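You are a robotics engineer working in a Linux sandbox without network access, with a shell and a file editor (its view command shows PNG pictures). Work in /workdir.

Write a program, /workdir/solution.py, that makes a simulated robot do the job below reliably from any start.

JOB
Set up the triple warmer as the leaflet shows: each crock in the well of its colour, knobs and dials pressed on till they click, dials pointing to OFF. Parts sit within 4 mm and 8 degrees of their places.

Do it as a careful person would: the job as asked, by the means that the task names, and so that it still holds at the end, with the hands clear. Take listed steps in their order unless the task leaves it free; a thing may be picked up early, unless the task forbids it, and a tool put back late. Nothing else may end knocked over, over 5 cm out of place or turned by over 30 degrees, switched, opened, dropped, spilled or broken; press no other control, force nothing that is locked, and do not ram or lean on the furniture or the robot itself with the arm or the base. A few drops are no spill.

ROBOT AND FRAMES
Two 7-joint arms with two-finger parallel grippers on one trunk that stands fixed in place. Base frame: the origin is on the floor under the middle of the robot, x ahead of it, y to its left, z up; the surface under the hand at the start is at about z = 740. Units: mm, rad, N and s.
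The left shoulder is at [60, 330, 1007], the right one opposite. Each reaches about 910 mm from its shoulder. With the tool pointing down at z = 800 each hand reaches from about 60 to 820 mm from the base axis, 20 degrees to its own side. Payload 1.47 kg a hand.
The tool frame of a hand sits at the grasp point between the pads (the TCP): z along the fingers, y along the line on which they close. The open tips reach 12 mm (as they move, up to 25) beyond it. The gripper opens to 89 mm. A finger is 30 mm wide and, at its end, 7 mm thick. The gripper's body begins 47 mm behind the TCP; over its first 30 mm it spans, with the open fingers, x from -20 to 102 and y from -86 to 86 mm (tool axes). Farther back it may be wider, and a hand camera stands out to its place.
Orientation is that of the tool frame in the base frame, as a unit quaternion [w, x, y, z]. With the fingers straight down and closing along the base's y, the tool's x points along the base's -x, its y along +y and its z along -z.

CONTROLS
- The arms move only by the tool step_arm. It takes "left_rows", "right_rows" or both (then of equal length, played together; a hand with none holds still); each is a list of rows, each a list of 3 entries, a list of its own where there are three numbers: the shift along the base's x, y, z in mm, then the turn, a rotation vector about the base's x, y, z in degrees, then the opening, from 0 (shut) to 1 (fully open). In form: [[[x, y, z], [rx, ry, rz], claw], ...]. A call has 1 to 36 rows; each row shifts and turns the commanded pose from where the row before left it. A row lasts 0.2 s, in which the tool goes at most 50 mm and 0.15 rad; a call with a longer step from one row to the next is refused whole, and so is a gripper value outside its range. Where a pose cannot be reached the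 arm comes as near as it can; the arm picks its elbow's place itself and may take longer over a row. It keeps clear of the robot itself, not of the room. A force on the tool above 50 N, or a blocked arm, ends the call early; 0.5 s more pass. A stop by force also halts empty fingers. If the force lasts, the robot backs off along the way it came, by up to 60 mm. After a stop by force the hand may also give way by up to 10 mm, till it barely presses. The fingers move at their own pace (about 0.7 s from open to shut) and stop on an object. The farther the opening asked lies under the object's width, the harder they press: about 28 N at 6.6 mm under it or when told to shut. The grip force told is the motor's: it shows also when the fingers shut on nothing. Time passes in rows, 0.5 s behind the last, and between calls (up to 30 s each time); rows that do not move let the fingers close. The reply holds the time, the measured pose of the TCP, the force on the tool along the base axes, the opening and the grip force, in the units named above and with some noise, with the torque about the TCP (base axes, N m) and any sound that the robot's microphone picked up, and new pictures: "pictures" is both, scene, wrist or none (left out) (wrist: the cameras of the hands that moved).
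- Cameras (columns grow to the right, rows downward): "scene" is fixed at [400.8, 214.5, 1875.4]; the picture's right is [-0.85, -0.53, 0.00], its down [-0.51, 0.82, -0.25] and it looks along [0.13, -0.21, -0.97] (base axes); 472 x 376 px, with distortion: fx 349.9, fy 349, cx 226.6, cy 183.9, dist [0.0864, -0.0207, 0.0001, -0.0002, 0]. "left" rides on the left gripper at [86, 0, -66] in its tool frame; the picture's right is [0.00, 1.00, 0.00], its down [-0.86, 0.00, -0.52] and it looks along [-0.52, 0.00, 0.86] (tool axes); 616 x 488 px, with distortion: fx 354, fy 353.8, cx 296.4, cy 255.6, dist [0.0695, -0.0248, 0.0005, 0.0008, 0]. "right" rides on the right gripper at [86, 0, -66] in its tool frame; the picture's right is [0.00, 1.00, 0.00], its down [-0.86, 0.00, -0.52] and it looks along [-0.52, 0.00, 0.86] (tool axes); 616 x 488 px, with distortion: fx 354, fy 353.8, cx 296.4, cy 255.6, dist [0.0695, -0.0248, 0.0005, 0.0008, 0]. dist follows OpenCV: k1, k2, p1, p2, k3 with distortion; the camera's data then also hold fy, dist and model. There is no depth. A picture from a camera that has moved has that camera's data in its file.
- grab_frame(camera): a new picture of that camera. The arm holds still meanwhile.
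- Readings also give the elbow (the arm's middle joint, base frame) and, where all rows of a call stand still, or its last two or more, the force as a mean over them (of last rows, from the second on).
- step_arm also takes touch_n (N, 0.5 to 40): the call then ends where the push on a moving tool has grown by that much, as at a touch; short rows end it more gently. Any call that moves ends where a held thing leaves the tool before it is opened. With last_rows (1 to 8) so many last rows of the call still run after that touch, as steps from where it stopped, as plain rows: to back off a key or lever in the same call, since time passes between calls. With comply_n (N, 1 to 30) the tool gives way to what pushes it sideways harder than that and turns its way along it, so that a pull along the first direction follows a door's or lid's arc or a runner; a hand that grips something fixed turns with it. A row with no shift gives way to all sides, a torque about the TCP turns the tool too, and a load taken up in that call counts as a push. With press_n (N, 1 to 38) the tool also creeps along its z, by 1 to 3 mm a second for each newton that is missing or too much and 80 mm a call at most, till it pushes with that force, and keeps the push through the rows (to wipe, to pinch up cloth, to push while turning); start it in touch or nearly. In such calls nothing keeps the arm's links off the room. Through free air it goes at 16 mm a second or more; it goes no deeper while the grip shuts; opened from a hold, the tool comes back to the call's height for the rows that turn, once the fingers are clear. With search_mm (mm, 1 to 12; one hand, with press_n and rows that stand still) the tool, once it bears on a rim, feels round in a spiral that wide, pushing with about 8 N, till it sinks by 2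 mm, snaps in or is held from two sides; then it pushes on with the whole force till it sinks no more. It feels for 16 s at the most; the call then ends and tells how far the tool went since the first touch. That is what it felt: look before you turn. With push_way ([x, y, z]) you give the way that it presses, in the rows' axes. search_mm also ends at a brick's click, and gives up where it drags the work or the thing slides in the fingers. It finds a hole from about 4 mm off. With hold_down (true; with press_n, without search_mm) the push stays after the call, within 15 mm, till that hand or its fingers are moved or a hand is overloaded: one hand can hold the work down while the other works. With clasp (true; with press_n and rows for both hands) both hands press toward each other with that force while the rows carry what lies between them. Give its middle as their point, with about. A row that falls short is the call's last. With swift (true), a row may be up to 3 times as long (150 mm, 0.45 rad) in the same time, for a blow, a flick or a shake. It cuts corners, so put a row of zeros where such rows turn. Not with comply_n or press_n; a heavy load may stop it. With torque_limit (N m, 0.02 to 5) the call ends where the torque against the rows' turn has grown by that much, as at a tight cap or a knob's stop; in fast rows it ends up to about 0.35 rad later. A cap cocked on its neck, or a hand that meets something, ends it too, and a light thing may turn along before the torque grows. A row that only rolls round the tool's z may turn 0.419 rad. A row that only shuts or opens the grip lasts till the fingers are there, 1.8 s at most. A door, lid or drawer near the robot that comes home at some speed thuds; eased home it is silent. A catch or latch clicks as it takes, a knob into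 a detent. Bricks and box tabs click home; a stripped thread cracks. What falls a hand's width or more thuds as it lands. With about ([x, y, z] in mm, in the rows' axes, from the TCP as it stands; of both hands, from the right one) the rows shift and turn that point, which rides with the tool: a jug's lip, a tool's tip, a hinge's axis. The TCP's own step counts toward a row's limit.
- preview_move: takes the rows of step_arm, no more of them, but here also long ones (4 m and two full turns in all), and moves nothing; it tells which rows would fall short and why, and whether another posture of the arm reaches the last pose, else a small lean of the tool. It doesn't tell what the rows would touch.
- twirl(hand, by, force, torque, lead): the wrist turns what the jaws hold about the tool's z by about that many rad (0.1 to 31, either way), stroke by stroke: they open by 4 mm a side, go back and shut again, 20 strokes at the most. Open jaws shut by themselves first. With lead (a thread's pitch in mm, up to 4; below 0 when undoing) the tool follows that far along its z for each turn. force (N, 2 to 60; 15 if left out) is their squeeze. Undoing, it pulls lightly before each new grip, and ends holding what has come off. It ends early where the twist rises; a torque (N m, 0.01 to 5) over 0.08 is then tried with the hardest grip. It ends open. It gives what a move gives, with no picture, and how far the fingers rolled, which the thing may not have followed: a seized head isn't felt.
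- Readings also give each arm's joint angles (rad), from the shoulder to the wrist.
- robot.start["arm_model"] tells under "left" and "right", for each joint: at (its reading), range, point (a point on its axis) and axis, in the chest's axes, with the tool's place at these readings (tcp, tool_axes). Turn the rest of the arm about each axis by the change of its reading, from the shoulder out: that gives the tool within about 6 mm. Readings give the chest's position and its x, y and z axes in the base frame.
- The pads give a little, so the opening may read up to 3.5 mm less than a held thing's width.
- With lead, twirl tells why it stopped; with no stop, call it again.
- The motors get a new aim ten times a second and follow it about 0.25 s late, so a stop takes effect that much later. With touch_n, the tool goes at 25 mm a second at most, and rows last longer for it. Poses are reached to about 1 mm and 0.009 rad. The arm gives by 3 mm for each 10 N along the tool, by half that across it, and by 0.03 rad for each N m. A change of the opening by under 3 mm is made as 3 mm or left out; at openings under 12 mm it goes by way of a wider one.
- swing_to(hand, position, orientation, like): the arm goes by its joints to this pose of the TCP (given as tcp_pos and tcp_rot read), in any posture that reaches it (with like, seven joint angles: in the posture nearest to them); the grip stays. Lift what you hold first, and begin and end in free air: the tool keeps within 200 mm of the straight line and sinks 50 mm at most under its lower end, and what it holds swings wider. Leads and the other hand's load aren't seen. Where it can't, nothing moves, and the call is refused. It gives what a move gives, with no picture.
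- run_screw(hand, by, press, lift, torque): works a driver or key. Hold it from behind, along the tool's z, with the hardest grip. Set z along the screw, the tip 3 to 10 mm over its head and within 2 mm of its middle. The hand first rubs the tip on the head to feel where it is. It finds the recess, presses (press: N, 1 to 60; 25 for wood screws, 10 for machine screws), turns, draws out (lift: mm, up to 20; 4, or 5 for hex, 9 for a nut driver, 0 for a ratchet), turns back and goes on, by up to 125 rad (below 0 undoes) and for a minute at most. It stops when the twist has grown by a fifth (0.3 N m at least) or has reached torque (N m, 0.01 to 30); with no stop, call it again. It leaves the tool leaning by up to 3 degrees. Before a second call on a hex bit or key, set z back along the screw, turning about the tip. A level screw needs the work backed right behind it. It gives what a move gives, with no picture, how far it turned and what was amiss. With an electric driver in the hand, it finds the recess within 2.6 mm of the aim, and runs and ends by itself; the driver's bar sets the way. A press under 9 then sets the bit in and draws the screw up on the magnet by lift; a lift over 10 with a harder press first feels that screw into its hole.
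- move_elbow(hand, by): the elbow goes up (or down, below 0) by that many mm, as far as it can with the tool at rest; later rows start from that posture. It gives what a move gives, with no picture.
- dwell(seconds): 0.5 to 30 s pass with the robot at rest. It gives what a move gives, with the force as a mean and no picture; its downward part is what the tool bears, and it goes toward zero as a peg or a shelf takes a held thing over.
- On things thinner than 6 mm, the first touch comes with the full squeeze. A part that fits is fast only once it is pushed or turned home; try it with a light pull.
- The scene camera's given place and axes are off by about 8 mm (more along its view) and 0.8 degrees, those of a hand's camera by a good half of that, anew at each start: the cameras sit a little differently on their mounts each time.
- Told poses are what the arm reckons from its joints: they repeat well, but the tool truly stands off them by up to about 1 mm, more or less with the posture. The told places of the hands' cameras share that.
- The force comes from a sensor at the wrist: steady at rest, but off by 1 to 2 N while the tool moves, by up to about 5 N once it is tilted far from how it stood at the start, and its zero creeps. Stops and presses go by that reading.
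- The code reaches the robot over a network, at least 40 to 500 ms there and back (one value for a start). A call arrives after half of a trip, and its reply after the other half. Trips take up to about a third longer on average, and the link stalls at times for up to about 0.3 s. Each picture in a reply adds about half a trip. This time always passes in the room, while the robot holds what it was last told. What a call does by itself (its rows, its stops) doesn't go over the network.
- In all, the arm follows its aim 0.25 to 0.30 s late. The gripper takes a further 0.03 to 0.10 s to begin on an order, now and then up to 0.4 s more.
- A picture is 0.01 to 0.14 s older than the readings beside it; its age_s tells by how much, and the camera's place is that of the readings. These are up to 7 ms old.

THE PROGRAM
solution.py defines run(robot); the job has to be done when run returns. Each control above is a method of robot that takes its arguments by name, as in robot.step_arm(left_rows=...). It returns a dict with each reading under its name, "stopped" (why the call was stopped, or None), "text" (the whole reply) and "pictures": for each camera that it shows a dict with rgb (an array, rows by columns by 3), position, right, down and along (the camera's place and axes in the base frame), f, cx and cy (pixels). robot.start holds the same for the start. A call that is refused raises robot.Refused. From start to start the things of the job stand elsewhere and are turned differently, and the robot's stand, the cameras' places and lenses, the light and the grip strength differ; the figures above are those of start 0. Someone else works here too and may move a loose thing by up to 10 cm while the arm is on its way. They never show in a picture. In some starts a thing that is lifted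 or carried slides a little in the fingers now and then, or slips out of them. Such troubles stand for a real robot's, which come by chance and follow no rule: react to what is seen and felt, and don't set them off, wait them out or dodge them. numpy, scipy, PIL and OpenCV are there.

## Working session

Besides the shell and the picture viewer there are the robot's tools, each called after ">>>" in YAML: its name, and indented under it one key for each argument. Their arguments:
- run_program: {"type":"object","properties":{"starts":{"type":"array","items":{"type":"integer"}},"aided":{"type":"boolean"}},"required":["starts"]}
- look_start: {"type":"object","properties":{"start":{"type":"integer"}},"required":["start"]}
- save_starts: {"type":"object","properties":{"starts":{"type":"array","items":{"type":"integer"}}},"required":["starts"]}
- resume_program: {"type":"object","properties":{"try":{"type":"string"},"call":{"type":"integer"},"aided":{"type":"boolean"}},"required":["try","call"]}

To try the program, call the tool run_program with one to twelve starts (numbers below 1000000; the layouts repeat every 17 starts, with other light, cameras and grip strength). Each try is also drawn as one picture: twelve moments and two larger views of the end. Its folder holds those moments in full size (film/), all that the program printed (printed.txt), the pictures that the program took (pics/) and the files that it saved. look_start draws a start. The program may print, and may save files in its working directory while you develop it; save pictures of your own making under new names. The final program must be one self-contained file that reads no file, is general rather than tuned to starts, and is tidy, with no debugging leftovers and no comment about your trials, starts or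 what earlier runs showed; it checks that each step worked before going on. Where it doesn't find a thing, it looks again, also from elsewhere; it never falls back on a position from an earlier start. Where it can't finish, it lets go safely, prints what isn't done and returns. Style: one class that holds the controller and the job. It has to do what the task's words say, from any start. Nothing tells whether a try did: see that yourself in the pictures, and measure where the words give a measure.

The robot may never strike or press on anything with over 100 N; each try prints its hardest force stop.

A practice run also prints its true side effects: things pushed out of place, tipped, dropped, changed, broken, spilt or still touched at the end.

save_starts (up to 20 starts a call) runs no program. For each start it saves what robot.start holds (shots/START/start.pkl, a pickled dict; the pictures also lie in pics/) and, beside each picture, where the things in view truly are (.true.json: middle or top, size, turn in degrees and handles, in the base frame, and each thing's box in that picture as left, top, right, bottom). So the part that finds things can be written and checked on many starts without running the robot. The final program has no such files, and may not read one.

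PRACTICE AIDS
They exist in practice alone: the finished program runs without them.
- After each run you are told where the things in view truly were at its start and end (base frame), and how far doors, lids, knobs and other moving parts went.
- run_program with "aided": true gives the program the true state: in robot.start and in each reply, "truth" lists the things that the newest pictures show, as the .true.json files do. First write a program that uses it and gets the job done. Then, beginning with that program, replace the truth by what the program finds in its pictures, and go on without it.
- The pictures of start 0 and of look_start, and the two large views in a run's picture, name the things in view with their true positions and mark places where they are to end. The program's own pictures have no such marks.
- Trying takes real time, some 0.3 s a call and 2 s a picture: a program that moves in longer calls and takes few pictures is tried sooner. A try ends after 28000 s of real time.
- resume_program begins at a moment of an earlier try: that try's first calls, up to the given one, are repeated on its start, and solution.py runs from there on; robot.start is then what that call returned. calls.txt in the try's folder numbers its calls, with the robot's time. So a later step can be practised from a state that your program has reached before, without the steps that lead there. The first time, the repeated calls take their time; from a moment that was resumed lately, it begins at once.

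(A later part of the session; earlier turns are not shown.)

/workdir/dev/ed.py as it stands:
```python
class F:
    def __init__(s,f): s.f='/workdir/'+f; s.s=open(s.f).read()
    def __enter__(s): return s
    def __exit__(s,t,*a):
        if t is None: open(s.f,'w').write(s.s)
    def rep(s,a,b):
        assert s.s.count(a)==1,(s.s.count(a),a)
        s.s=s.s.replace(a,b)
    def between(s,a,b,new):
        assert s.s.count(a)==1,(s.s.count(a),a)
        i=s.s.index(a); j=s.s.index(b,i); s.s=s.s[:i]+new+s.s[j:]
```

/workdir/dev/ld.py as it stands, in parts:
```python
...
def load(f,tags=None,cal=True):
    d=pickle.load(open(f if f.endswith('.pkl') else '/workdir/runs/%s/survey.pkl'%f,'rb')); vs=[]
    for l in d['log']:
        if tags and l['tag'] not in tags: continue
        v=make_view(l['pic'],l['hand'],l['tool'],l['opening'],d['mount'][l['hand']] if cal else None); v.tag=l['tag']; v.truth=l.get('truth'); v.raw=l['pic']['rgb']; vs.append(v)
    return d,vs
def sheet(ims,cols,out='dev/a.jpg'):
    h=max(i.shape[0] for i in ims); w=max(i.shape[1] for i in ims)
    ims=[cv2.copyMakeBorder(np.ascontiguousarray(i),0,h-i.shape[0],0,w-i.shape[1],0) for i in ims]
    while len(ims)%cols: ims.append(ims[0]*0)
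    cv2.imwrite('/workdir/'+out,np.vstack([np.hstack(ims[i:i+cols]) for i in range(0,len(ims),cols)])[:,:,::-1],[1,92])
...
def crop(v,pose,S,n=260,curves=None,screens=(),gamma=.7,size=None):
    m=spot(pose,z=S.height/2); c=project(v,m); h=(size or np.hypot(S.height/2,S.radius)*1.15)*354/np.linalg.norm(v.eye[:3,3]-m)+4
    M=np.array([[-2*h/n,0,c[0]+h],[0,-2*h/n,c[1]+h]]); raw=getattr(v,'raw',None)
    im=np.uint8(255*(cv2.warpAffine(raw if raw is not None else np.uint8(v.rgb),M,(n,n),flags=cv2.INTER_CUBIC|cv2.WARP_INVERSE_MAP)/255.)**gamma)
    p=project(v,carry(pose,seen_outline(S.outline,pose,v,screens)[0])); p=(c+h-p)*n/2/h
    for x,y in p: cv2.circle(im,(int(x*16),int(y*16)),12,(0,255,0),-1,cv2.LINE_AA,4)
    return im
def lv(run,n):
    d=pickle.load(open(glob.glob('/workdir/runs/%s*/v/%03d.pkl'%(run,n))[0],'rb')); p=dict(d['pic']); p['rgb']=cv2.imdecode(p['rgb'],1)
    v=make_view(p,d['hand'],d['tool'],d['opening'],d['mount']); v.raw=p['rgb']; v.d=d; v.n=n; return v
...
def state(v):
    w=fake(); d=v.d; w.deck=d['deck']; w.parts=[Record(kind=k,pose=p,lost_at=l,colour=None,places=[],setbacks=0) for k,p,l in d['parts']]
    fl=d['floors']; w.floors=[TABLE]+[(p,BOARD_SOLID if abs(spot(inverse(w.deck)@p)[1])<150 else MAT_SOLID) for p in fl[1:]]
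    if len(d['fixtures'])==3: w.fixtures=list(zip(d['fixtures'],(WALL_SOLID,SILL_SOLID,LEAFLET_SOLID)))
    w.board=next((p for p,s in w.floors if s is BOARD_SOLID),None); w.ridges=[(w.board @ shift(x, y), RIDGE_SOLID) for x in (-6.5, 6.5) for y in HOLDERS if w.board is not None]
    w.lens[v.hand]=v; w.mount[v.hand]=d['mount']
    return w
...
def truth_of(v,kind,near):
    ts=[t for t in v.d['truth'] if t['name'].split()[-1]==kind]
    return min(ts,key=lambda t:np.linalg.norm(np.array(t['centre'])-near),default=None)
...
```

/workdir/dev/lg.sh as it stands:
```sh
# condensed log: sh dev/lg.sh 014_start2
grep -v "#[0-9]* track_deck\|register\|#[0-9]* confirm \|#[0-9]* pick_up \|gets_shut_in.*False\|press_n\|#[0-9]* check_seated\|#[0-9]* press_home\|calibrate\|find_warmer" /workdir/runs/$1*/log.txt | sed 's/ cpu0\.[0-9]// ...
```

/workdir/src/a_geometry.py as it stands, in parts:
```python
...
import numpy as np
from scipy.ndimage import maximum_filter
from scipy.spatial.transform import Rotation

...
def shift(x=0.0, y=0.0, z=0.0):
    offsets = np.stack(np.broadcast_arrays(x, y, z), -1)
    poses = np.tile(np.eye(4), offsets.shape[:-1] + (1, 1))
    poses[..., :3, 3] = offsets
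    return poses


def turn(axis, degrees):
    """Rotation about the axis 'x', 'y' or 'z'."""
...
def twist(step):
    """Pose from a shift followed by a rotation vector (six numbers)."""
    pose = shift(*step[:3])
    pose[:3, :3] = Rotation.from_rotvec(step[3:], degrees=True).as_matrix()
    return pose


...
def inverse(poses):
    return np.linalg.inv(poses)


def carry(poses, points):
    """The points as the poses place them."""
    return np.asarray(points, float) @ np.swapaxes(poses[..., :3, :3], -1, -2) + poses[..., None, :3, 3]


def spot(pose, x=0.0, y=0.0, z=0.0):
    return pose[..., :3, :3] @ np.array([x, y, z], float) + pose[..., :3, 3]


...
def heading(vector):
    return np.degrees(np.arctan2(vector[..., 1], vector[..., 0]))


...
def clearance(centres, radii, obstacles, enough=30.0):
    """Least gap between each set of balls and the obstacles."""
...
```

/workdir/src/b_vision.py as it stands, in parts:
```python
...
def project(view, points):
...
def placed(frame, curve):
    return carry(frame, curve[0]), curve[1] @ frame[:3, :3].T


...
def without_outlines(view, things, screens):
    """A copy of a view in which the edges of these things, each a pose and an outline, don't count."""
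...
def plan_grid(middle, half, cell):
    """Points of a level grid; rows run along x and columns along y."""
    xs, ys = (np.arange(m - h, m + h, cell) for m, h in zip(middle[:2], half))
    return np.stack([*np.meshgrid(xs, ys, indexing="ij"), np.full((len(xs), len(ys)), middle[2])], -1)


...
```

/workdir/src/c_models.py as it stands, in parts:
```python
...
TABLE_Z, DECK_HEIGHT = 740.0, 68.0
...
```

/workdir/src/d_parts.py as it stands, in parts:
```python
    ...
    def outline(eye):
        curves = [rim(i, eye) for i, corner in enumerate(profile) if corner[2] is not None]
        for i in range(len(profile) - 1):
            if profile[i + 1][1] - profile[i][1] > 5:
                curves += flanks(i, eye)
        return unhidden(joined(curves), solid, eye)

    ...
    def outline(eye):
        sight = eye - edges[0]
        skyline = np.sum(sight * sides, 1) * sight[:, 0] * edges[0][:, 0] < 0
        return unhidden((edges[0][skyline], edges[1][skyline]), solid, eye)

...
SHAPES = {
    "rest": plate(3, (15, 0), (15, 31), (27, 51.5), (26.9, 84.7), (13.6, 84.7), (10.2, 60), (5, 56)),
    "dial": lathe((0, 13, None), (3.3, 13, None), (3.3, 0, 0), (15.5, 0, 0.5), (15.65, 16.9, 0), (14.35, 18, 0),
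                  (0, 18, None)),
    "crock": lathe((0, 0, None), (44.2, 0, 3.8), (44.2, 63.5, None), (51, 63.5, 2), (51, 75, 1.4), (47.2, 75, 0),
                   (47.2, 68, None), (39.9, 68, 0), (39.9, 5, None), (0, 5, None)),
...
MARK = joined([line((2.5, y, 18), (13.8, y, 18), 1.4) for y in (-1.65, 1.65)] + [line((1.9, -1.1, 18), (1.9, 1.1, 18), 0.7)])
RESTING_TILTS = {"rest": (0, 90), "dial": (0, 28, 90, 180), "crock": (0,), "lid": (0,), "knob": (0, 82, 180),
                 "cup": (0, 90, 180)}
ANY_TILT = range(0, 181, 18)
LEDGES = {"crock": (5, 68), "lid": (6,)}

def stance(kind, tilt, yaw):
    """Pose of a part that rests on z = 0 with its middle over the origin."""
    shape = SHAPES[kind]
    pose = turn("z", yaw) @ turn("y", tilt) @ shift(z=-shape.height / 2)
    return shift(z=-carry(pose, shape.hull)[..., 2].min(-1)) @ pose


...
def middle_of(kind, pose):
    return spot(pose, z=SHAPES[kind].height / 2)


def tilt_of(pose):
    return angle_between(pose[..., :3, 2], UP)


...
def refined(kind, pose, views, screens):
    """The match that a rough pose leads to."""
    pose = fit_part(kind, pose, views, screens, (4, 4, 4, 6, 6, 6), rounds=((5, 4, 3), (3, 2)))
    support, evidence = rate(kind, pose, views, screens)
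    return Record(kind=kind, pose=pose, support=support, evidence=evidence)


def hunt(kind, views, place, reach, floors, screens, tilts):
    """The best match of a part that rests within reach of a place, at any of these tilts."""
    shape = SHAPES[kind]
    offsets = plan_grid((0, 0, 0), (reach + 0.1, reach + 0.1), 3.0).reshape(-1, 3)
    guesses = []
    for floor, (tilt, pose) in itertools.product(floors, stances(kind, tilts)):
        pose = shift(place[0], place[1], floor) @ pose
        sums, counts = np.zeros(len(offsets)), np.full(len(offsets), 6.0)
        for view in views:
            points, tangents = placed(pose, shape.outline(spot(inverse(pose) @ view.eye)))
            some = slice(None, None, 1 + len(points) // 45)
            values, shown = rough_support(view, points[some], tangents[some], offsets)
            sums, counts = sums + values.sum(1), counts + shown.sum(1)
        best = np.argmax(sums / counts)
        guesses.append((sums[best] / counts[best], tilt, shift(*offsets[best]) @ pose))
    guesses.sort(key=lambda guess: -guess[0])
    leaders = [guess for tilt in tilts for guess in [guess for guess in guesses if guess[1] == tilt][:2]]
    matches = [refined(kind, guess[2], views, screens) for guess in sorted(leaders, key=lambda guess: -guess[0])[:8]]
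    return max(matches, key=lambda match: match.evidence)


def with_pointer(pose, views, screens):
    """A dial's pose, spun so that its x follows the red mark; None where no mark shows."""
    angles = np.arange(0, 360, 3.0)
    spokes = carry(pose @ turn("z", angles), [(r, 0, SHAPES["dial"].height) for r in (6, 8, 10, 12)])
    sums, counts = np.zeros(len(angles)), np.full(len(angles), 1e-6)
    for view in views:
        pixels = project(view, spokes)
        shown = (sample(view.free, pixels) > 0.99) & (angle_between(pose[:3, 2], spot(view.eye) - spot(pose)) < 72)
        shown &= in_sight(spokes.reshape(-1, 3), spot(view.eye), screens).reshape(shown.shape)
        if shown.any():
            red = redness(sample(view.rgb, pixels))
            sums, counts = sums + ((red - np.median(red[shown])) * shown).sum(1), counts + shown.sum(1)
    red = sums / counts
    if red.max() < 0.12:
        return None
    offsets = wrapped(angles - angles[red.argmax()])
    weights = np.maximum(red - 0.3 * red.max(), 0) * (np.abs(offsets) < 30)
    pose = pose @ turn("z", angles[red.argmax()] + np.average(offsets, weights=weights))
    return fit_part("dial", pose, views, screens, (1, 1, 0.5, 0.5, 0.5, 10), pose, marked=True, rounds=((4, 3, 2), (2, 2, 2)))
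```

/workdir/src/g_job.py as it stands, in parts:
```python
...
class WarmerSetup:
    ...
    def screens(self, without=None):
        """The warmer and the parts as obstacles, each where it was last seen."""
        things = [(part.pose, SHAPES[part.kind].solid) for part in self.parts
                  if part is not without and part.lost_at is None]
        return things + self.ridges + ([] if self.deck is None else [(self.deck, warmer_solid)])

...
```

```bash
cd /workdir; for s in 1 8; do echo == $s; grep -h "^DROP\|^FELL\|truth match\|truth fit\|cpu [0-9]" runs/020_start$s/log.txt | sed 's/  */ /g; s/\.[0-9]\b//g; s/\. / /g; s/\.\]/]/g' | cut -c1-150; done
```

```text
== 1
DROP #82 rest f 0.22 from [335 -53 749] at [367 -53 906] end [447 -62 922]
FELL rest c [459 -63 811] tilt 90 yaw -93 ftz [808, 814] deck [-47 -56 2] dist 12 [30, 31, 32, 33, 34]
 truth match rest<417 -61 811 t91 h164> s0.69
DROP #119 cup f 0.41 from [ 368 -132 749] at [ 439 -215 930] end [ 471 -286 915]
FELL cup c [ 410 -210 765] tilt 96 yaw 52 ftz [741, 789] deck [ -95 -203 -44] dist 98 [44, 45, 46, 47, 48]
 truth match cup<380 -201 761 t85 h-22> s0.66
DROP #158 rest f 0.77 from [335 31 749] at [510 -51 944] end [ 570 -108 938]
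FELL rest c [ 579 -122 811] tilt 90 yaw -106 ftz [808, 814] deck [ 73 -115 2] dist 16 [58, 59, 60, 61, 62]
 truth match rest<539 -110 810 t90 h157> s0.66
DROP #203 rest f 0.75 from [335 116 750 ] at [513 -16 941] end [562 -86 938]
FELL rest c [584 -60 811] tilt 90 yaw -92 ftz [808, 814] deck [ 78 -53 2] dist 34 [75, 76, 77, 78, 79]
 truth match rest<542 -58 809 t89 h36> s0.73
DROP #305 dial f 0.05 from [310 239 750] at [310 241 839] end [360 181 859 ]
FELL dial c [340 191 749] tilt 0 yaw -74 ftz [740, 758] deck [-166 198 -60] dist 23 [111, 112, 113, 114, 115]
 truth match dial<340 192 740 t1 h0> s0.78
DROP #336 dial f 0.00 from [541 293 750] at [541 292 839] end [541 292 839]
FELL dial c [541 292 759] tilt 0 yaw 17 ftz [750, 768] deck [ 35 299 -50] dist 1 [122, 123, 124, 125, 126]
 truth match dial<540 292 750 t4 h0> s0.78
DROP #366 dial f 0.18 from [381 472 740] at [384 475 937] end [429 412 943]
FELL dial c [430 409 759] tilt 0 yaw 134 ftz [750, 768] deck [-76 416 -50] dist 3 [133, 134, 135, 136, 137]
 truth match dial<430 409 750 t1 h-0> s0.79
DROP #513 crock f 0.64 from [316 351 750] at [521 68 972] end [518 -25 961]
FELL crock c [519 -16 831] tilt 45 yaw -66 ftz [761, 900] deck [13 -9 22] dist 9 [170, 171, 172, 173, 174]
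 truth match None
 truth fit crock<516 9 803 t44 h-79> s0.75
DROP #587 crock f 1.00 from [601 409 750] at [595 352 885] end [595 353 885]
FELL crock c [564 364 787] tilt 0 yaw -84 ftz [750, 825] deck [ 58 371 -22] dist 33 [193, 194, 195, 196, 197]
 truth match crock<564 364 750 t0 h0> s0.75
DROP #797 crock f 0.00 from [454 270 750] at [497 260 921] end [497 260 921 ]
FELL crock c [473 267 787] tilt 0 yaw -92 ftz [750, 825] deck [-33 274 -22] dist 25 [242, 243, 244, 245, 246]
 truth match crock<473 267 750 t0 h0> s0.85
DROP #850 lid f 0.22 from [ 491 -277 749] at [ 518 -275 953] end [ 519 -276 1034]
FELL lid c [ 522 -272 764] tilt 0 yaw -84 ftz [750, 778] deck [ 16 -265 -45] dist 5 [259, 260, 261, 262, 263]
 truth match lid<522 -272 749 t0 h-0> s0.78
DROP #880 lid f 0.89 from [ 606 -387 749] at [ 528 101 1016] end [519 114 953]
FELL lid c [522 111 848] tilt 8 yaw 17 ftz [825, 870] deck [ 16 118 39] dist 4 [270, 271, 272, 273, 274]
 truth match lid<522 110 834 t4 h0> s0.70
FELL knob c [ 347 -248 763] tilt 0 yaw -36 ftz [750, 777] deck [-158 -241 -46] dist 33 [286, 287, 288, 289, 290]
 truth match knob<347 -248 748 t0 h180> s0.75
DROP #955 knob f 0.31 from [ 378 -298 748] at [ 411 -269 959] end [ 465 -199 970]
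FELL knob c [ 687 -175 753] tilt 180 yaw 92 ftz [740, 767] deck [ 182 -168 -56] dist 223 [297, 298, 299, 300, 301]
 truth match knob<686 -175 766 t176 h180> s0.73
DROP #987 knob f 0.27 from [ 555 -482 738] at [ 581 -426 948] end [ 608 -339 947]
FELL knob c [ 793 -254 754] tilt 180 yaw 64 ftz [740, 767] deck [ 288 -247 -55] dist 203 [308, 309, 310, 311, 312]
 truth match knob<792 -254 766 t175 h180> s0.76
DROP #1042 knob f 0.71 from [ 348 -247 748] at [493 -17 924] end [512 62 946]
FELL knob c [394 85 754] tilt 78 yaw 148 ftz [731, 776] deck [-112 92 -55] dist 120 [324, 325, 326, 327, 328]
 truth match knob<391 72 751 t75 h80> s0.52
cpu 230.895028203
== 8
DROP #76 rest f 0.44 from [436 34 745] at [541 42 914] end [622 27 925]
FELL rest c [644 -14 789] tilt 125 yaw -117 ftz [762, 815] deck [ 6 -111 -18] dist 47 [28, 29, 30, 31, 32]
 truth match rest<611 3 811 t124 h153> s0.58
DROP #121 rest f 0.00 from [437 121 749] at [434 121 897] end [434 121 897]
FELL rest c [438 73 774] tilt 76 yaw -89 ftz [738, 811] deck [-188 1 -33] dist 49 [45, 46, 47, 48, 49]
 truth match None
 truth fit rest<444 114 762 t76 h-7> s0.41
DROP #153 rest f 0.75 from [435 209 748] at [652 97 921] end [700 23 928]
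FELL rest c [693 77 811] tilt 90 yaw 155 ftz [808, 814] deck [ 66 -27 4] dist 54 [56, 57, 58, 59, 60]
 truth match rest<674 40 810 t90 h-176> s0.70
FELL rest c [438 73 774] tilt 76 yaw -90 ftz [738, 811] deck [-188 1 -33] dist 2 [72, 73, 74, 75, 76]
 truth match None
 truth fit rest<441 113 758 t72 h-4> s0.52
DROP #233 lid f 0.00 from [ 525 -359 748] at [ 527 -366 850] end [ 527 -366 850]
FELL lid c [ 525 -364 763] tilt 12 yaw -61 ftz [737, 789] deck [-155 -444 -44] dist 3 [86, 87, 88, 89, 90]
 truth match lid<523 -362 748 t11 h-90> s0.74
DROP #272 cup f 0.88 from [375 108 739] at [ 571 -161 885] end [ 589 -247 869]
FELL cup c [ 586 -220 781] tilt 0 yaw 80 ftz [750, 812] deck [ -77 -308 -26] dist 27 [100, 101, 102, 103, 104]
 truth match cup<583 -220 748 t0 h-0> s0.52
DROP #363 dial f 0.00 from [384 307 739] at [380 307 831] end [380 307 831]
FELL dial c [386 307 749] tilt 0 yaw -138 ftz [740, 758] deck [-211 239 -58] dist 5 [131, 132, 133, 134, 135]
 truth match dial<384 307 739 t0 h90> s0.77
DROP #392 dial f 0.00 from [572 477 749] at [571 477 838] end [572 477 838]
FELL dial c [573 477 759] tilt 0 yaw 96 ftz [750, 768] deck [ -4 385 -48] dist 1 [142, 143, 144, 145, 146]
 truth match dial<571 478 749 t0 h0> s0.73
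DROP #425 dial f 0.00 from [516 588 739] at [515 591 829] end [515 592 829]
FELL dial unseen [153, 154, 155, 156, 157]
DROP #524 crock f 0.16 from [410 478 749] at [502 449 929] end [559 379 938]
FELL crock c [462 448 798] tilt 84 yaw -131 ftz [725, 871] deck [-122 366 -9] dist 119 [180, 181, 182, 183, 184]
 truth match crock<490 426 793 t83 h109> s0.63
FELL crock c [461 441 797] tilt 84 yaw -168 ftz [722, 871] deck [-124 359 -10] dist 6 [199, 200, 201, 202, 203]
 truth match None
 truth fit crock<477 408 792 t83 h121> s0.33
DROP #605 crock f 0.02 from [693 500 749] at [652 487 921] end [666 400 924]
FELL crock c [688 440 787] tilt 0 yaw -119 ftz [750, 825] deck [101 333 -20] dist 45 [210, 211, 212, 213, 214]
 truth match crock<686 441 749 t0 h4> s0.71
DROP #657 crock f 1.00 from [560 378 749] at [619 262 933] end [619 262 932]
FELL crock c [633 212 830] tilt 40 yaw -13 ftz [761, 899] deck [ 21 113 22] dist 52 [227, 228, 229, 230, 231]
 truth match None
 truth fit crock<612 227 802 t41 h-40> s0.49
DROP #733 lid f 0.42 from [ 469 -184 749] at [579 -22 928 ] end [605 52 958]
FELL lid c [593 30 838] tilt 22 yaw -126 ftz [808, 868] deck [-39 -64 30] dist 26 [249, 250, 251, 252, 253]
 truth match lid<595 35 824 t21 h-135> s0.63
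DROP #810 lid f 0.97 from [ 722 -332 748] at [648 68 925] end [631 97 930]
FELL lid c [642 93 848] tilt 10 yaw -86 ftz [823, 873] deck [17 -7 40] dist 11 [271, 272, 273, 274, 275]
 truth match lid<643 92 833 t10 h0> s0.66
DROP #865 knob f 0.91 from [ 732 -191 738 ] at [655 149 943] end [620 215 947 ]
FELL knob unseen [288, 289, 290, 291, 292]
DROP #893 knob f 1.00 from [ 366 -128 738] at [624 217 937] end [623 217 937]
FELL knob c [801 238 755] tilt 98 yaw -61 ftz [734, 777] deck [191 119 -52] dist 178 [296, 297, 298, 299, 300]
 truth match knob<809 251 757 t99 h55> s0.74
DROP #926 knob f 0.80 from [ 619 -388 738] at [672 46 934 ] end [649 138 936]
FELL knob c [625 217 859] tilt 0 yaw 102 ftz [845, 872] deck [ 14 118 52] dist 83 [307, 308, 309, 310, 311]
 truth match None
 truth fit knob<624 218 843 t0 h160> s0.61
cpu 175.768479422
```

View /workdir/runs/020_start1/film.png

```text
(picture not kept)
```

```bash
cd /workdir; cat > /tmp/e4.py <<'E'
exec(open('/workdir/dev/ed.py').read())
with F('src/a_geometry.py') as f:
    f.rep('from scipy.ndimage import maximum_filter\n','from numpy.lib.stride_tricks import sliding_window_view\nfrom scipy.ndimage import maximum_filter\n')
with F('src/d_parts.py') as f:
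    f.between('ANY_TILT = ','\n\ndef stance(','')
    f.rep('''def with_pointer(''','''def even_turns(step):
    """Rotations that spread the z axis evenly over all directions, about this many degrees apart."""
    return np.array([turn("z", yaw) @ turn("y", tilt) for tilt in range(0, 181, step)
                     for yaw in np.linspace(0, 360, 1 + int(360 / step * np.sin(np.radians(tilt))), endpoint=False)])


@functools.cache
def templates(kind):
    """All attitudes of a part about its middle, and its outline as seen from all directions."""
    shape, centred = SHAPES[kind], shift(z=-SHAPES[kind].height / 2)
    attitudes = even_turns(15 if shape.radius > 40 else 18)
    if kind == "rest":
        attitudes = (turn("y", 0) @ attitudes[:, None] @ turn("z", np.arange(0, 180, 22.5))).reshape(-1, 4, 4)
    directions = even_turns(10)[:, :3, 2]
    curves = [placed(centred, shape.outline(300 * direction - spot(centred) + 0.1)) for direction in directions]
    some = [np.int32(np.linspace(0, len(curve[0]) - 1, TEMPLATE_POINTS)) for curve in curves]
    points, tangents = (np.array([curve[i][rows] for curve, rows in zip(curves, some)]) for i in (0, 1))
    return Record(attitudes=attitudes, directions=directions, points=points, tangents=tangents)


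def edge_responses(view):
    """For each of several directions, a map at half size of how near an edge of that direction lies."""
    angles = 2 * np.pi * np.arange(EDGE_BINS) / EDGE_BINS
    along = np.array([view.edges @ np.float32([np.cos(angle), np.sin(angle)]) for angle in angles])
    spread = np.array([cv2.GaussianBlur(cv2.dilate(np.maximum(image, 0) ** 3, np.ones((3, 3))), (0, 0), 1.3)
                       for image in along])
    maps = np.int8(100 * (spread - 0.7 * spread.mean(0)))[:, ::2, ::2]
    border = 2 * TEMPLATE_REACH + 1
    return sliding_window_view(np.pad(maps, ((0, 0), (border, border), (border, border))), (border, border), (1, 2))


def rummage(kind, views, places):
    """Rough poses of a part at any attitude, with its middle in the cubes around these places; the best first."""
    known, steps = templates(kind), np.arange(2 - CUBE / 2, CUBE / 2, 4)
    offsets = np.array(list(itertools.product(steps, steps, steps)))
    responses, guesses = [edge_responses(view) for view in views], []
    for place in places:
        poses, scores = shift(*place) @ known.attitudes, 0
        for view, windows in zip(views, responses):
            nearest = np.argmax((spot(view.eye) - place) @ poses[:, :3, :3] @ known.directions.T, 1)
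            pixels = project(view, carry(poses, known.points[nearest]))
            ahead = project(view, carry(poses, known.points[nearest] + known.tangents[nearest]))
            bins = np.int32(np.round((heading(ahead - pixels) + 90) * EDGE_BINS / 180)) % EDGE_BINS
            cells = np.clip(np.int32(np.round(pixels / 2)) + TEMPLATE_REACH + 1, 0, np.array(windows.shape[2:0:-1]) - 1)
            sums = windows[bins, cells[..., 1], cells[..., 0]].sum(1, dtype=np.int16)
            moves = np.int32(np.round((project(view, place + offsets) - project(view, place)) / 2))
            columns, rows = np.clip(moves + TEMPLATE_REACH, 0, 2 * TEMPLATE_REACH).T
            scores = scores + sums[:, rows, columns]
        for best in np.argsort(-scores.max(1))[:3]:
            pose = shift(*offsets[scores[best].argmax()]) @ poses[best] @ shift(z=-SHAPES[kind].height / 2)
            guesses.append((scores[best].max() / (100 * TEMPLATE_POINTS * len(views)), pose))
    return sorted(guesses, key=lambda guess: -guess[0])


def with_pointer(''')
    f.rep('''RESTING_TILTS = {''','''TEMPLATE_POINTS, TEMPLATE_REACH, EDGE_BINS, CUBE = 36, 21, 12, 48
RESTING_TILTS = {''')
E
python /tmp/e4.py; cat > dev/q18.py <<'E'
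exec(open('dev/ld.py').read())
import os
def cases(runs):
    for run in runs:
        for f in sorted(glob.glob('runs/%s*/s/fell*.pkl'%run)):
            c=pickle.load(open(f,'rb')); r=f.split('/')[1]; vs=[lv(r+'/..'+'/'+r,n) if 0 else lv(r,n) for n in c['views']]; w=state(vs[-1])
            c['name']=r[-2:]+':'+f[-8:-4]; yield c,vs,w
def wiped(w,vs):
    known=[(w.deck,deck_outline)]+[(o.pose,SHAPES[o.kind].outline) for o in w.parts if o.lost_at is None]
    return [without_outlines(v,known,w.screens()) for v in vs]
if __name__=='__main__':
  for c,vs,w in cases(sys.argv[1].split(',')):
    k=c['kind']; t=np.array(c['truth']['centre'])
    if len(sys.argv)>2 and k not in sys.argv[2]: continue
    mid=c['lost'] if np.abs(t-c['lost'])[:2].max()<115 else t+[30,-20,0]
    t0=time.time(); vv=wiped(w,vs)
    pl=np.vstack([plan_grid((mid[0],mid[1],TABLE_Z+z),(97,97),CUBE).reshape(-1,3) for z in (24,72,120)])
    S=SHAPES[k]; gaps=clearance(pl[:,None],np.zeros(1),w.screens()+w.floors,200.0); pl=pl[(gaps<30+np.hypot(S.radius,S.height/2))&(gaps>-24)]
    g=rummage(k,vv,pl); t1=time.time()
    d=[np.linalg.norm(middle_of(k,p)-t) for s,p in g]; r=next((i for i,x in enumerate(d) if x<12),None)
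    ms=[refined(k,p,vv,w.screens()) for s,p in g[:25]]
    ms.sort(key=lambda m:-m.support); dd=[np.linalg.norm(middle_of(k,m.pose)-t) for m in ms]
    good=[(i,m) for i,m in enumerate(ms) if dd[i]<4 and abs(tilt_of(m.pose)-c['truth']['tilt'])<10]; bad=[m for i,m in enumerate(ms) if dd[i]>10]
    print(c['name'],k,'t%d'%c['truth']['tilt'],len(pl),'rank',r,'%.2f/%.2f'%(g[r][0] if r is not None else 0,g[0][0]),'| refined',good and (good[0][0],round(good[0][1].support,2),round(good[0][1].evidence)),'ghost',bad and (round(bad[0].support,2),round(max(m.evidence for m in bad))),'%.0f+%.0fs'%(t1-t0,time.time()-t1),flush=True)
E
(python dev/q18.py 020_start1 > /tmp/o1 2>&1 &  python dev/q18.py 020_start8 > /tmp/o2 2>&1; wait); cat /tmp/o1 /tmp/o2 | sed 's/np.float64//g'
```

```text
t1:0092 rest t90 75 rank 0 0.40/0.40 | refined (0, (0.68), 111) ghost ((0.41), 50) 23+1s
t1:0129 cup t96 55 rank 0 0.28/0.28 | refined (0, (0.67), 169) ghost ((0.21), 64) 2+1s
t1:0168 rest t90 70 rank 0 0.39/0.39 | refined (0, (0.67), 143) ghost ((0.28), 34) 20+1s
t1:0213 rest t90 75 rank 0 0.30/0.30 | refined (0, (0.72), 156) ghost ((0.3), 24) 22+1s
t1:0316 dial t0 42 rank 0 0.39/0.39 | refined (0, (0.77), 264) ghost ((0.36), 62) 2+2s
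t1:0346 dial t0 57 rank 0 0.42/0.42 | refined (0, (0.8), 248) ghost ((0.23), 20) 2+2s
t1:0379 dial t0 48 rank 0 0.52/0.52 | refined (0, (0.8), 264) ghost ((0.14), 34) 2+1s
t1:0524 crock t45 75 rank 0 0.35/0.35 | refined (0, (0.73), 485) ghost ((0.33), 37) 2+1s
t1:0598 crock t0 56 rank 0 0.29/0.29 | refined (0, (0.73), 642) ghost ((0.35), 100) 1+1s
t1:0807 crock t0 67 rank 0 0.35/0.35 | refined (0, (0.84), 787) ghost ((0.41), 104) 2+1s
t1:0860 lid t0 60 rank 1 0.47/0.50 | refined (1, (0.77), 631) ghost ((0.89), 314) 2+1s
t1:0892 lid t8 75 rank 2 0.40/0.47 | refined (1, (0.74), 348) ghost ((0.78), 99) 2+1s
t1:0934 knob t0 39 rank 0 0.47/0.47 | refined (0, (0.75), 159) ghost ((0.23), 48) 1+1s
t1:0965 knob t180 31 rank 0 0.21/0.21 | refined (0, (0.77), 105) ghost ((0.61), 45) 1+1s
t1:0997 knob t180 25 rank 0 0.29/0.29 | refined (0, (0.75), 128) ghost ((0.46), 48) 1+1s
t1:1052 knob t78 64 rank None 0.00/0.18 | refined [] ghost ((0.11), 27) 1+1s
t8:0087 rest t125 73 rank 12 0.22/0.31 | refined (0, (0.59), 131) ghost ((0.27), 42) 23+1s
t8:0132 rest t76 71 rank 0 0.43/0.43 | refined (0, (0.65), 192) ghost ((0.36), 92) 18+2s
t8:0163 rest t90 72 rank 4 0.32/0.34 | refined (0, (0.74), 190) ghost ((0.41), 85) 21+1s
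t8:0206 rest t76 68 rank 0 0.47/0.47 | refined (0, (0.62), 175) ghost ((0.4), 68) 17+1s
t8:0243 lid t12 50 rank 0 0.51/0.51 | refined (0, (0.74), 578) ghost ((0.64), 214) 2+1s
t8:0282 cup t0 50 rank 0 0.37/0.37 | refined (0, (0.51), 173) ghost ((0.13), -10) 2+1s
t8:0373 dial t0 32 rank 0 0.44/0.44 | refined (0, (0.76), 252) ghost ((0.35), 40) 1+1s
t8:0404 dial t0 56 rank 0 0.39/0.39 | refined (0, (0.74), 239) ghost ((0.19), 5) 1+1s
t8:0534 crock t84 74 rank 15 0.13/0.34 | refined [] ghost ((0.36), 82) 2+1s
t8:0583 crock t84 61 rank 3 0.19/0.23 | refined [] ghost ((0.33), 45) 2+1s
t8:0615 crock t0 67 rank 2 0.23/0.26 | refined (1, (0.69), 632) ghost ((0.81), 255) 2+1s
t8:0667 crock t40 74 rank 0 0.28/0.28 | refined [] ghost ((0.28), 44) 2+1s
t8:0743 lid t22 75 rank 11 0.25/0.42 | refined (0, (0.63), 354) ghost ((0.52), 137) 2+1s
t8:0822 lid t10 74 rank 3 0.34/0.45 | refined (1, (0.6), 353) ghost ((0.64), 137) 2+1s
t8:0903 knob t98 30 rank 0 0.23/0.23 | refined (0, (0.73), 104) ghost ((0.53), 55) 1+1s
t8:0937 knob t0 66 rank 9 0.16/0.19 | refined (0, (0.48), 46) ghost ((0.12), 14) 2+1s
```

```bash
cd /workdir; cat > dev/q19.py <<'E'
__name__='x'; exec(open('dev/q18.py').read())
ims=[]
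for c,vs,w in cases(sys.argv[1].split(',')):
    if c['name'] not in sys.argv[2]: continue
    k=c['kind']; t=np.array(c['truth']['centre']); vv=wiped(w,vs)
    g=rummage(k,vv,t[None]); ms=[refined(k,p,vv,w.screens()) for s,p in g]; m=max(ms,key=lambda m:m.evidence)
    print(c['name'],[(middle_of(k,m.pose)-t).round() for m in ms],[round(tilt_of(m.pose)) for m in ms],[round(m.support,2) for m in ms],[round(m.evidence) for m in ms])
    ims+=[lab(crop(v,m.pose,SHAPES[k],240,screens=w.screens(),size=max(SHAPES[k].radius*1.7,50)),c['name']) for v in vs]
sheet(ims,5)
E
python dev/q19.py 020_start1,020_start8 "t1:1052 t8:0534 t8:0583 t8:0667 t8:0132" | sed 's/np.float64//g; s/array//g'
```

```text
t1:1052 [([ 3., 14., 13.]), ([ 3., 15.,  6.]), ([-1.,  1.,  1.])] [50, 69, 74] [(0.09), (0.04), (0.46)] [-17, 2, 44]
t8:0132 [([-1.,  2., -1.]), ([ -1., -10.,  -9.]), ([-1.,  2., -5.])] [76, 106, 95] [(0.65), (0.42), (0.48)] [192, 90, 113]
t8:0534 [([-2.,  1., -1.]), ([ 2.,  2., -5.]), ([-2., -2., -5.])] [84, 76, 75] [(0.62), (0.17), (0.2)] [211, -7, 20]
t8:0583 [([-3.,  3., -1.]), ([-2., -2., -4.]), ([ 3.,  2., -5.])] [89, 75, 76] [(0.4), (0.32), (0.23)] [145, 82, 24]
t8:0667 [([-5.,  7., -1.]), ([-2., -1.,  6.]), ([ 2., -3.,  7.])] [46, 44, 153] [(0.35), (0.36), (0.33)] [126, 168, 73]
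```

View /workdir/dev/a.jpg

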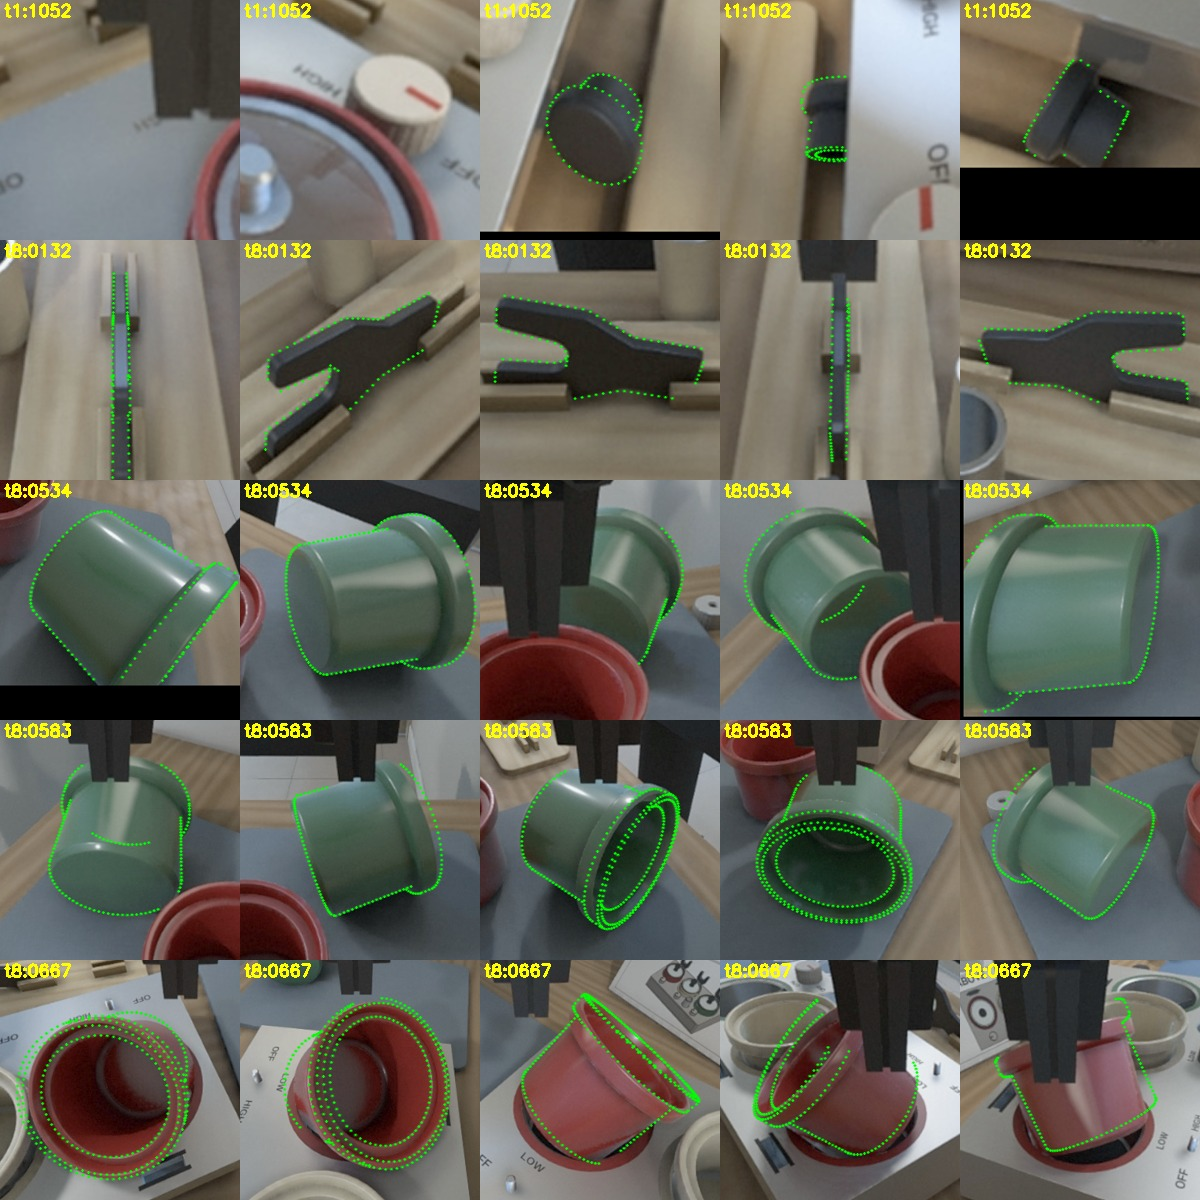

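```bash
cd /workdir; cat > /tmp/e5.py <<'E'
exec(open('/workdir/dev/ed.py').read())
with F('src/d_parts.py') as f:
    f.rep('''def hunt(''','''def polished(match, views, screens):
    """A match that is freed from a near miss by fitting again from poses a little off it."""
    centred = shift(z=SHAPES[match.kind].height / 2)
    for jolt in np.vstack([np.diag([5, 5, 4, 7, 7, 7]) * sign for sign in (1, -1, 0.6, -0.6)]):
        other = refined(match.kind, match.pose @ centred @ twist(jolt) @ inverse(centred), views, screens)
        match = other if other.evidence > match.evidence else match
    return match


def hunt(''')
E
python /tmp/e5.py; cat > dev/q20.py <<'E'
__name__='x'; exec(open('dev/q18.py').read())
for c,vs,w in cases(sys.argv[1].split(',')):
    if c['name'] not in sys.argv[2]: continue
    k=c['kind']; t=np.array(c['truth']['centre']); vv=wiped(w,vs)
    print([(truth_of(v,k,t)['centre'],truth_of(v,k,t)['tilt']) for v in vs if truth_of(v,k,t)])
    for U in (vv,vs):
      g=rummage(k,vv,t[None]+[10,-12,8]); t0=time.time(); ms=[polished(refined(k,p,U,w.screens()),U,w.screens()) for s,p in g]
      print(c['name'],[(middle_of(k,m.pose)-t).round() for m in ms],[round(tilt_of(m.pose)) for m in ms],[round(m.support,2) for m in ms],[round(m.evidence) for m in ms],time.time()-t0)
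E
python dev/q20.py 020_start1,020_start8 "t1:1052 t8:0534 t8:0583 t8:0667" | sed 's/np.float64//g; s/array//g; s/\.0,/,/g'
```

```text
[([394, 85, 754.0], 78), ([394, 85, 754.0], 78), ([394, 85, 754.0], 78), ([394, 85, 754.0], 78), ([394, 85, 754.0], 78)]
t1:1052 [([  5., -14.,  14.]), ([ 2.,  2., -1.]), ([-1.,  0.,  1.])] [75, 109, 76] [(-0.01), (0.25), (0.52)] [5, 33, 55] 3.0648629665374756
t1:1052 [([  7., -15.,  20.]), ([ 3.,  1., -0.]), ([-1.,  1.,  1.])] [49, 110, 76] [(0.05), (0.2), (0.48)] [0, 31, 48] 3.1595773696899414
[([462, 448, 798.0], 84), ([462, 448, 798.0], 84), ([462, 448, 798.0], 84), ([462, 448, 798.0], 84), ([462, 448, 798.0], 84)]
t8:0534 [([-2.,  1., -1.]), ([-1.,  5., -7.]), ([ 15., -20.,  21.])] [84, 73, 120] [(0.63), (0.21), (0.13)] [239, 7, -46] 4.327586889266968
t8:0534 [([-2.,  1., -1.]), ([-1.,  5., -7.]), ([ 14., -18.,  19.])] [84, 73, 121] [(0.62), (0.21), (0.13)] [238, 7, -52] 4.17365837097168
[([461, 441, 797.0], 84), ([461, 441, 797.0], 84), ([461, 441, 797.0], 84), ([461, 441, 797.0], 84), ([461, 441, 797.0], 84)]
t8:0583 [([-1.,  1., -1.]), ([-1.,  1., -1.]), ([-1.,  1., -1.])] [83, 83, 83] [(0.66), (0.65), (0.66)] [369, 367, 369] 4.82315993309021
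t8:0583 [([-1.,  1., -1.]), ([-1.,  1., -1.]), ([-1.,  1., -1.])] [83, 83, 83] [(0.66), (0.65), (0.66)] [375, 374, 375] 4.6264731884002686
[([633, 212, 830.0], 40), ([633, 212, 830.0], 40), ([633, 212, 830.0], 40), ([633, 212, 830.0], 40), ([633, 212, 830.0], 40)]
t8:0667 [([ 3., -1.,  8.]), ([-5.,  7., -5.]), ([-1.,  2., -0.])] [151, 142, 40] [(0.42), (0.41), (0.75)] [96, 66, 457] 4.515451669692993
t8:0667 [([ 4., -1.,  5.]), ([-3.,  4., -2.]), ([-1.,  2., -1.])] [149, 130, 40] [(0.41), (0.29), (0.74)] [128, 75, 554] 4.95274806022644
```

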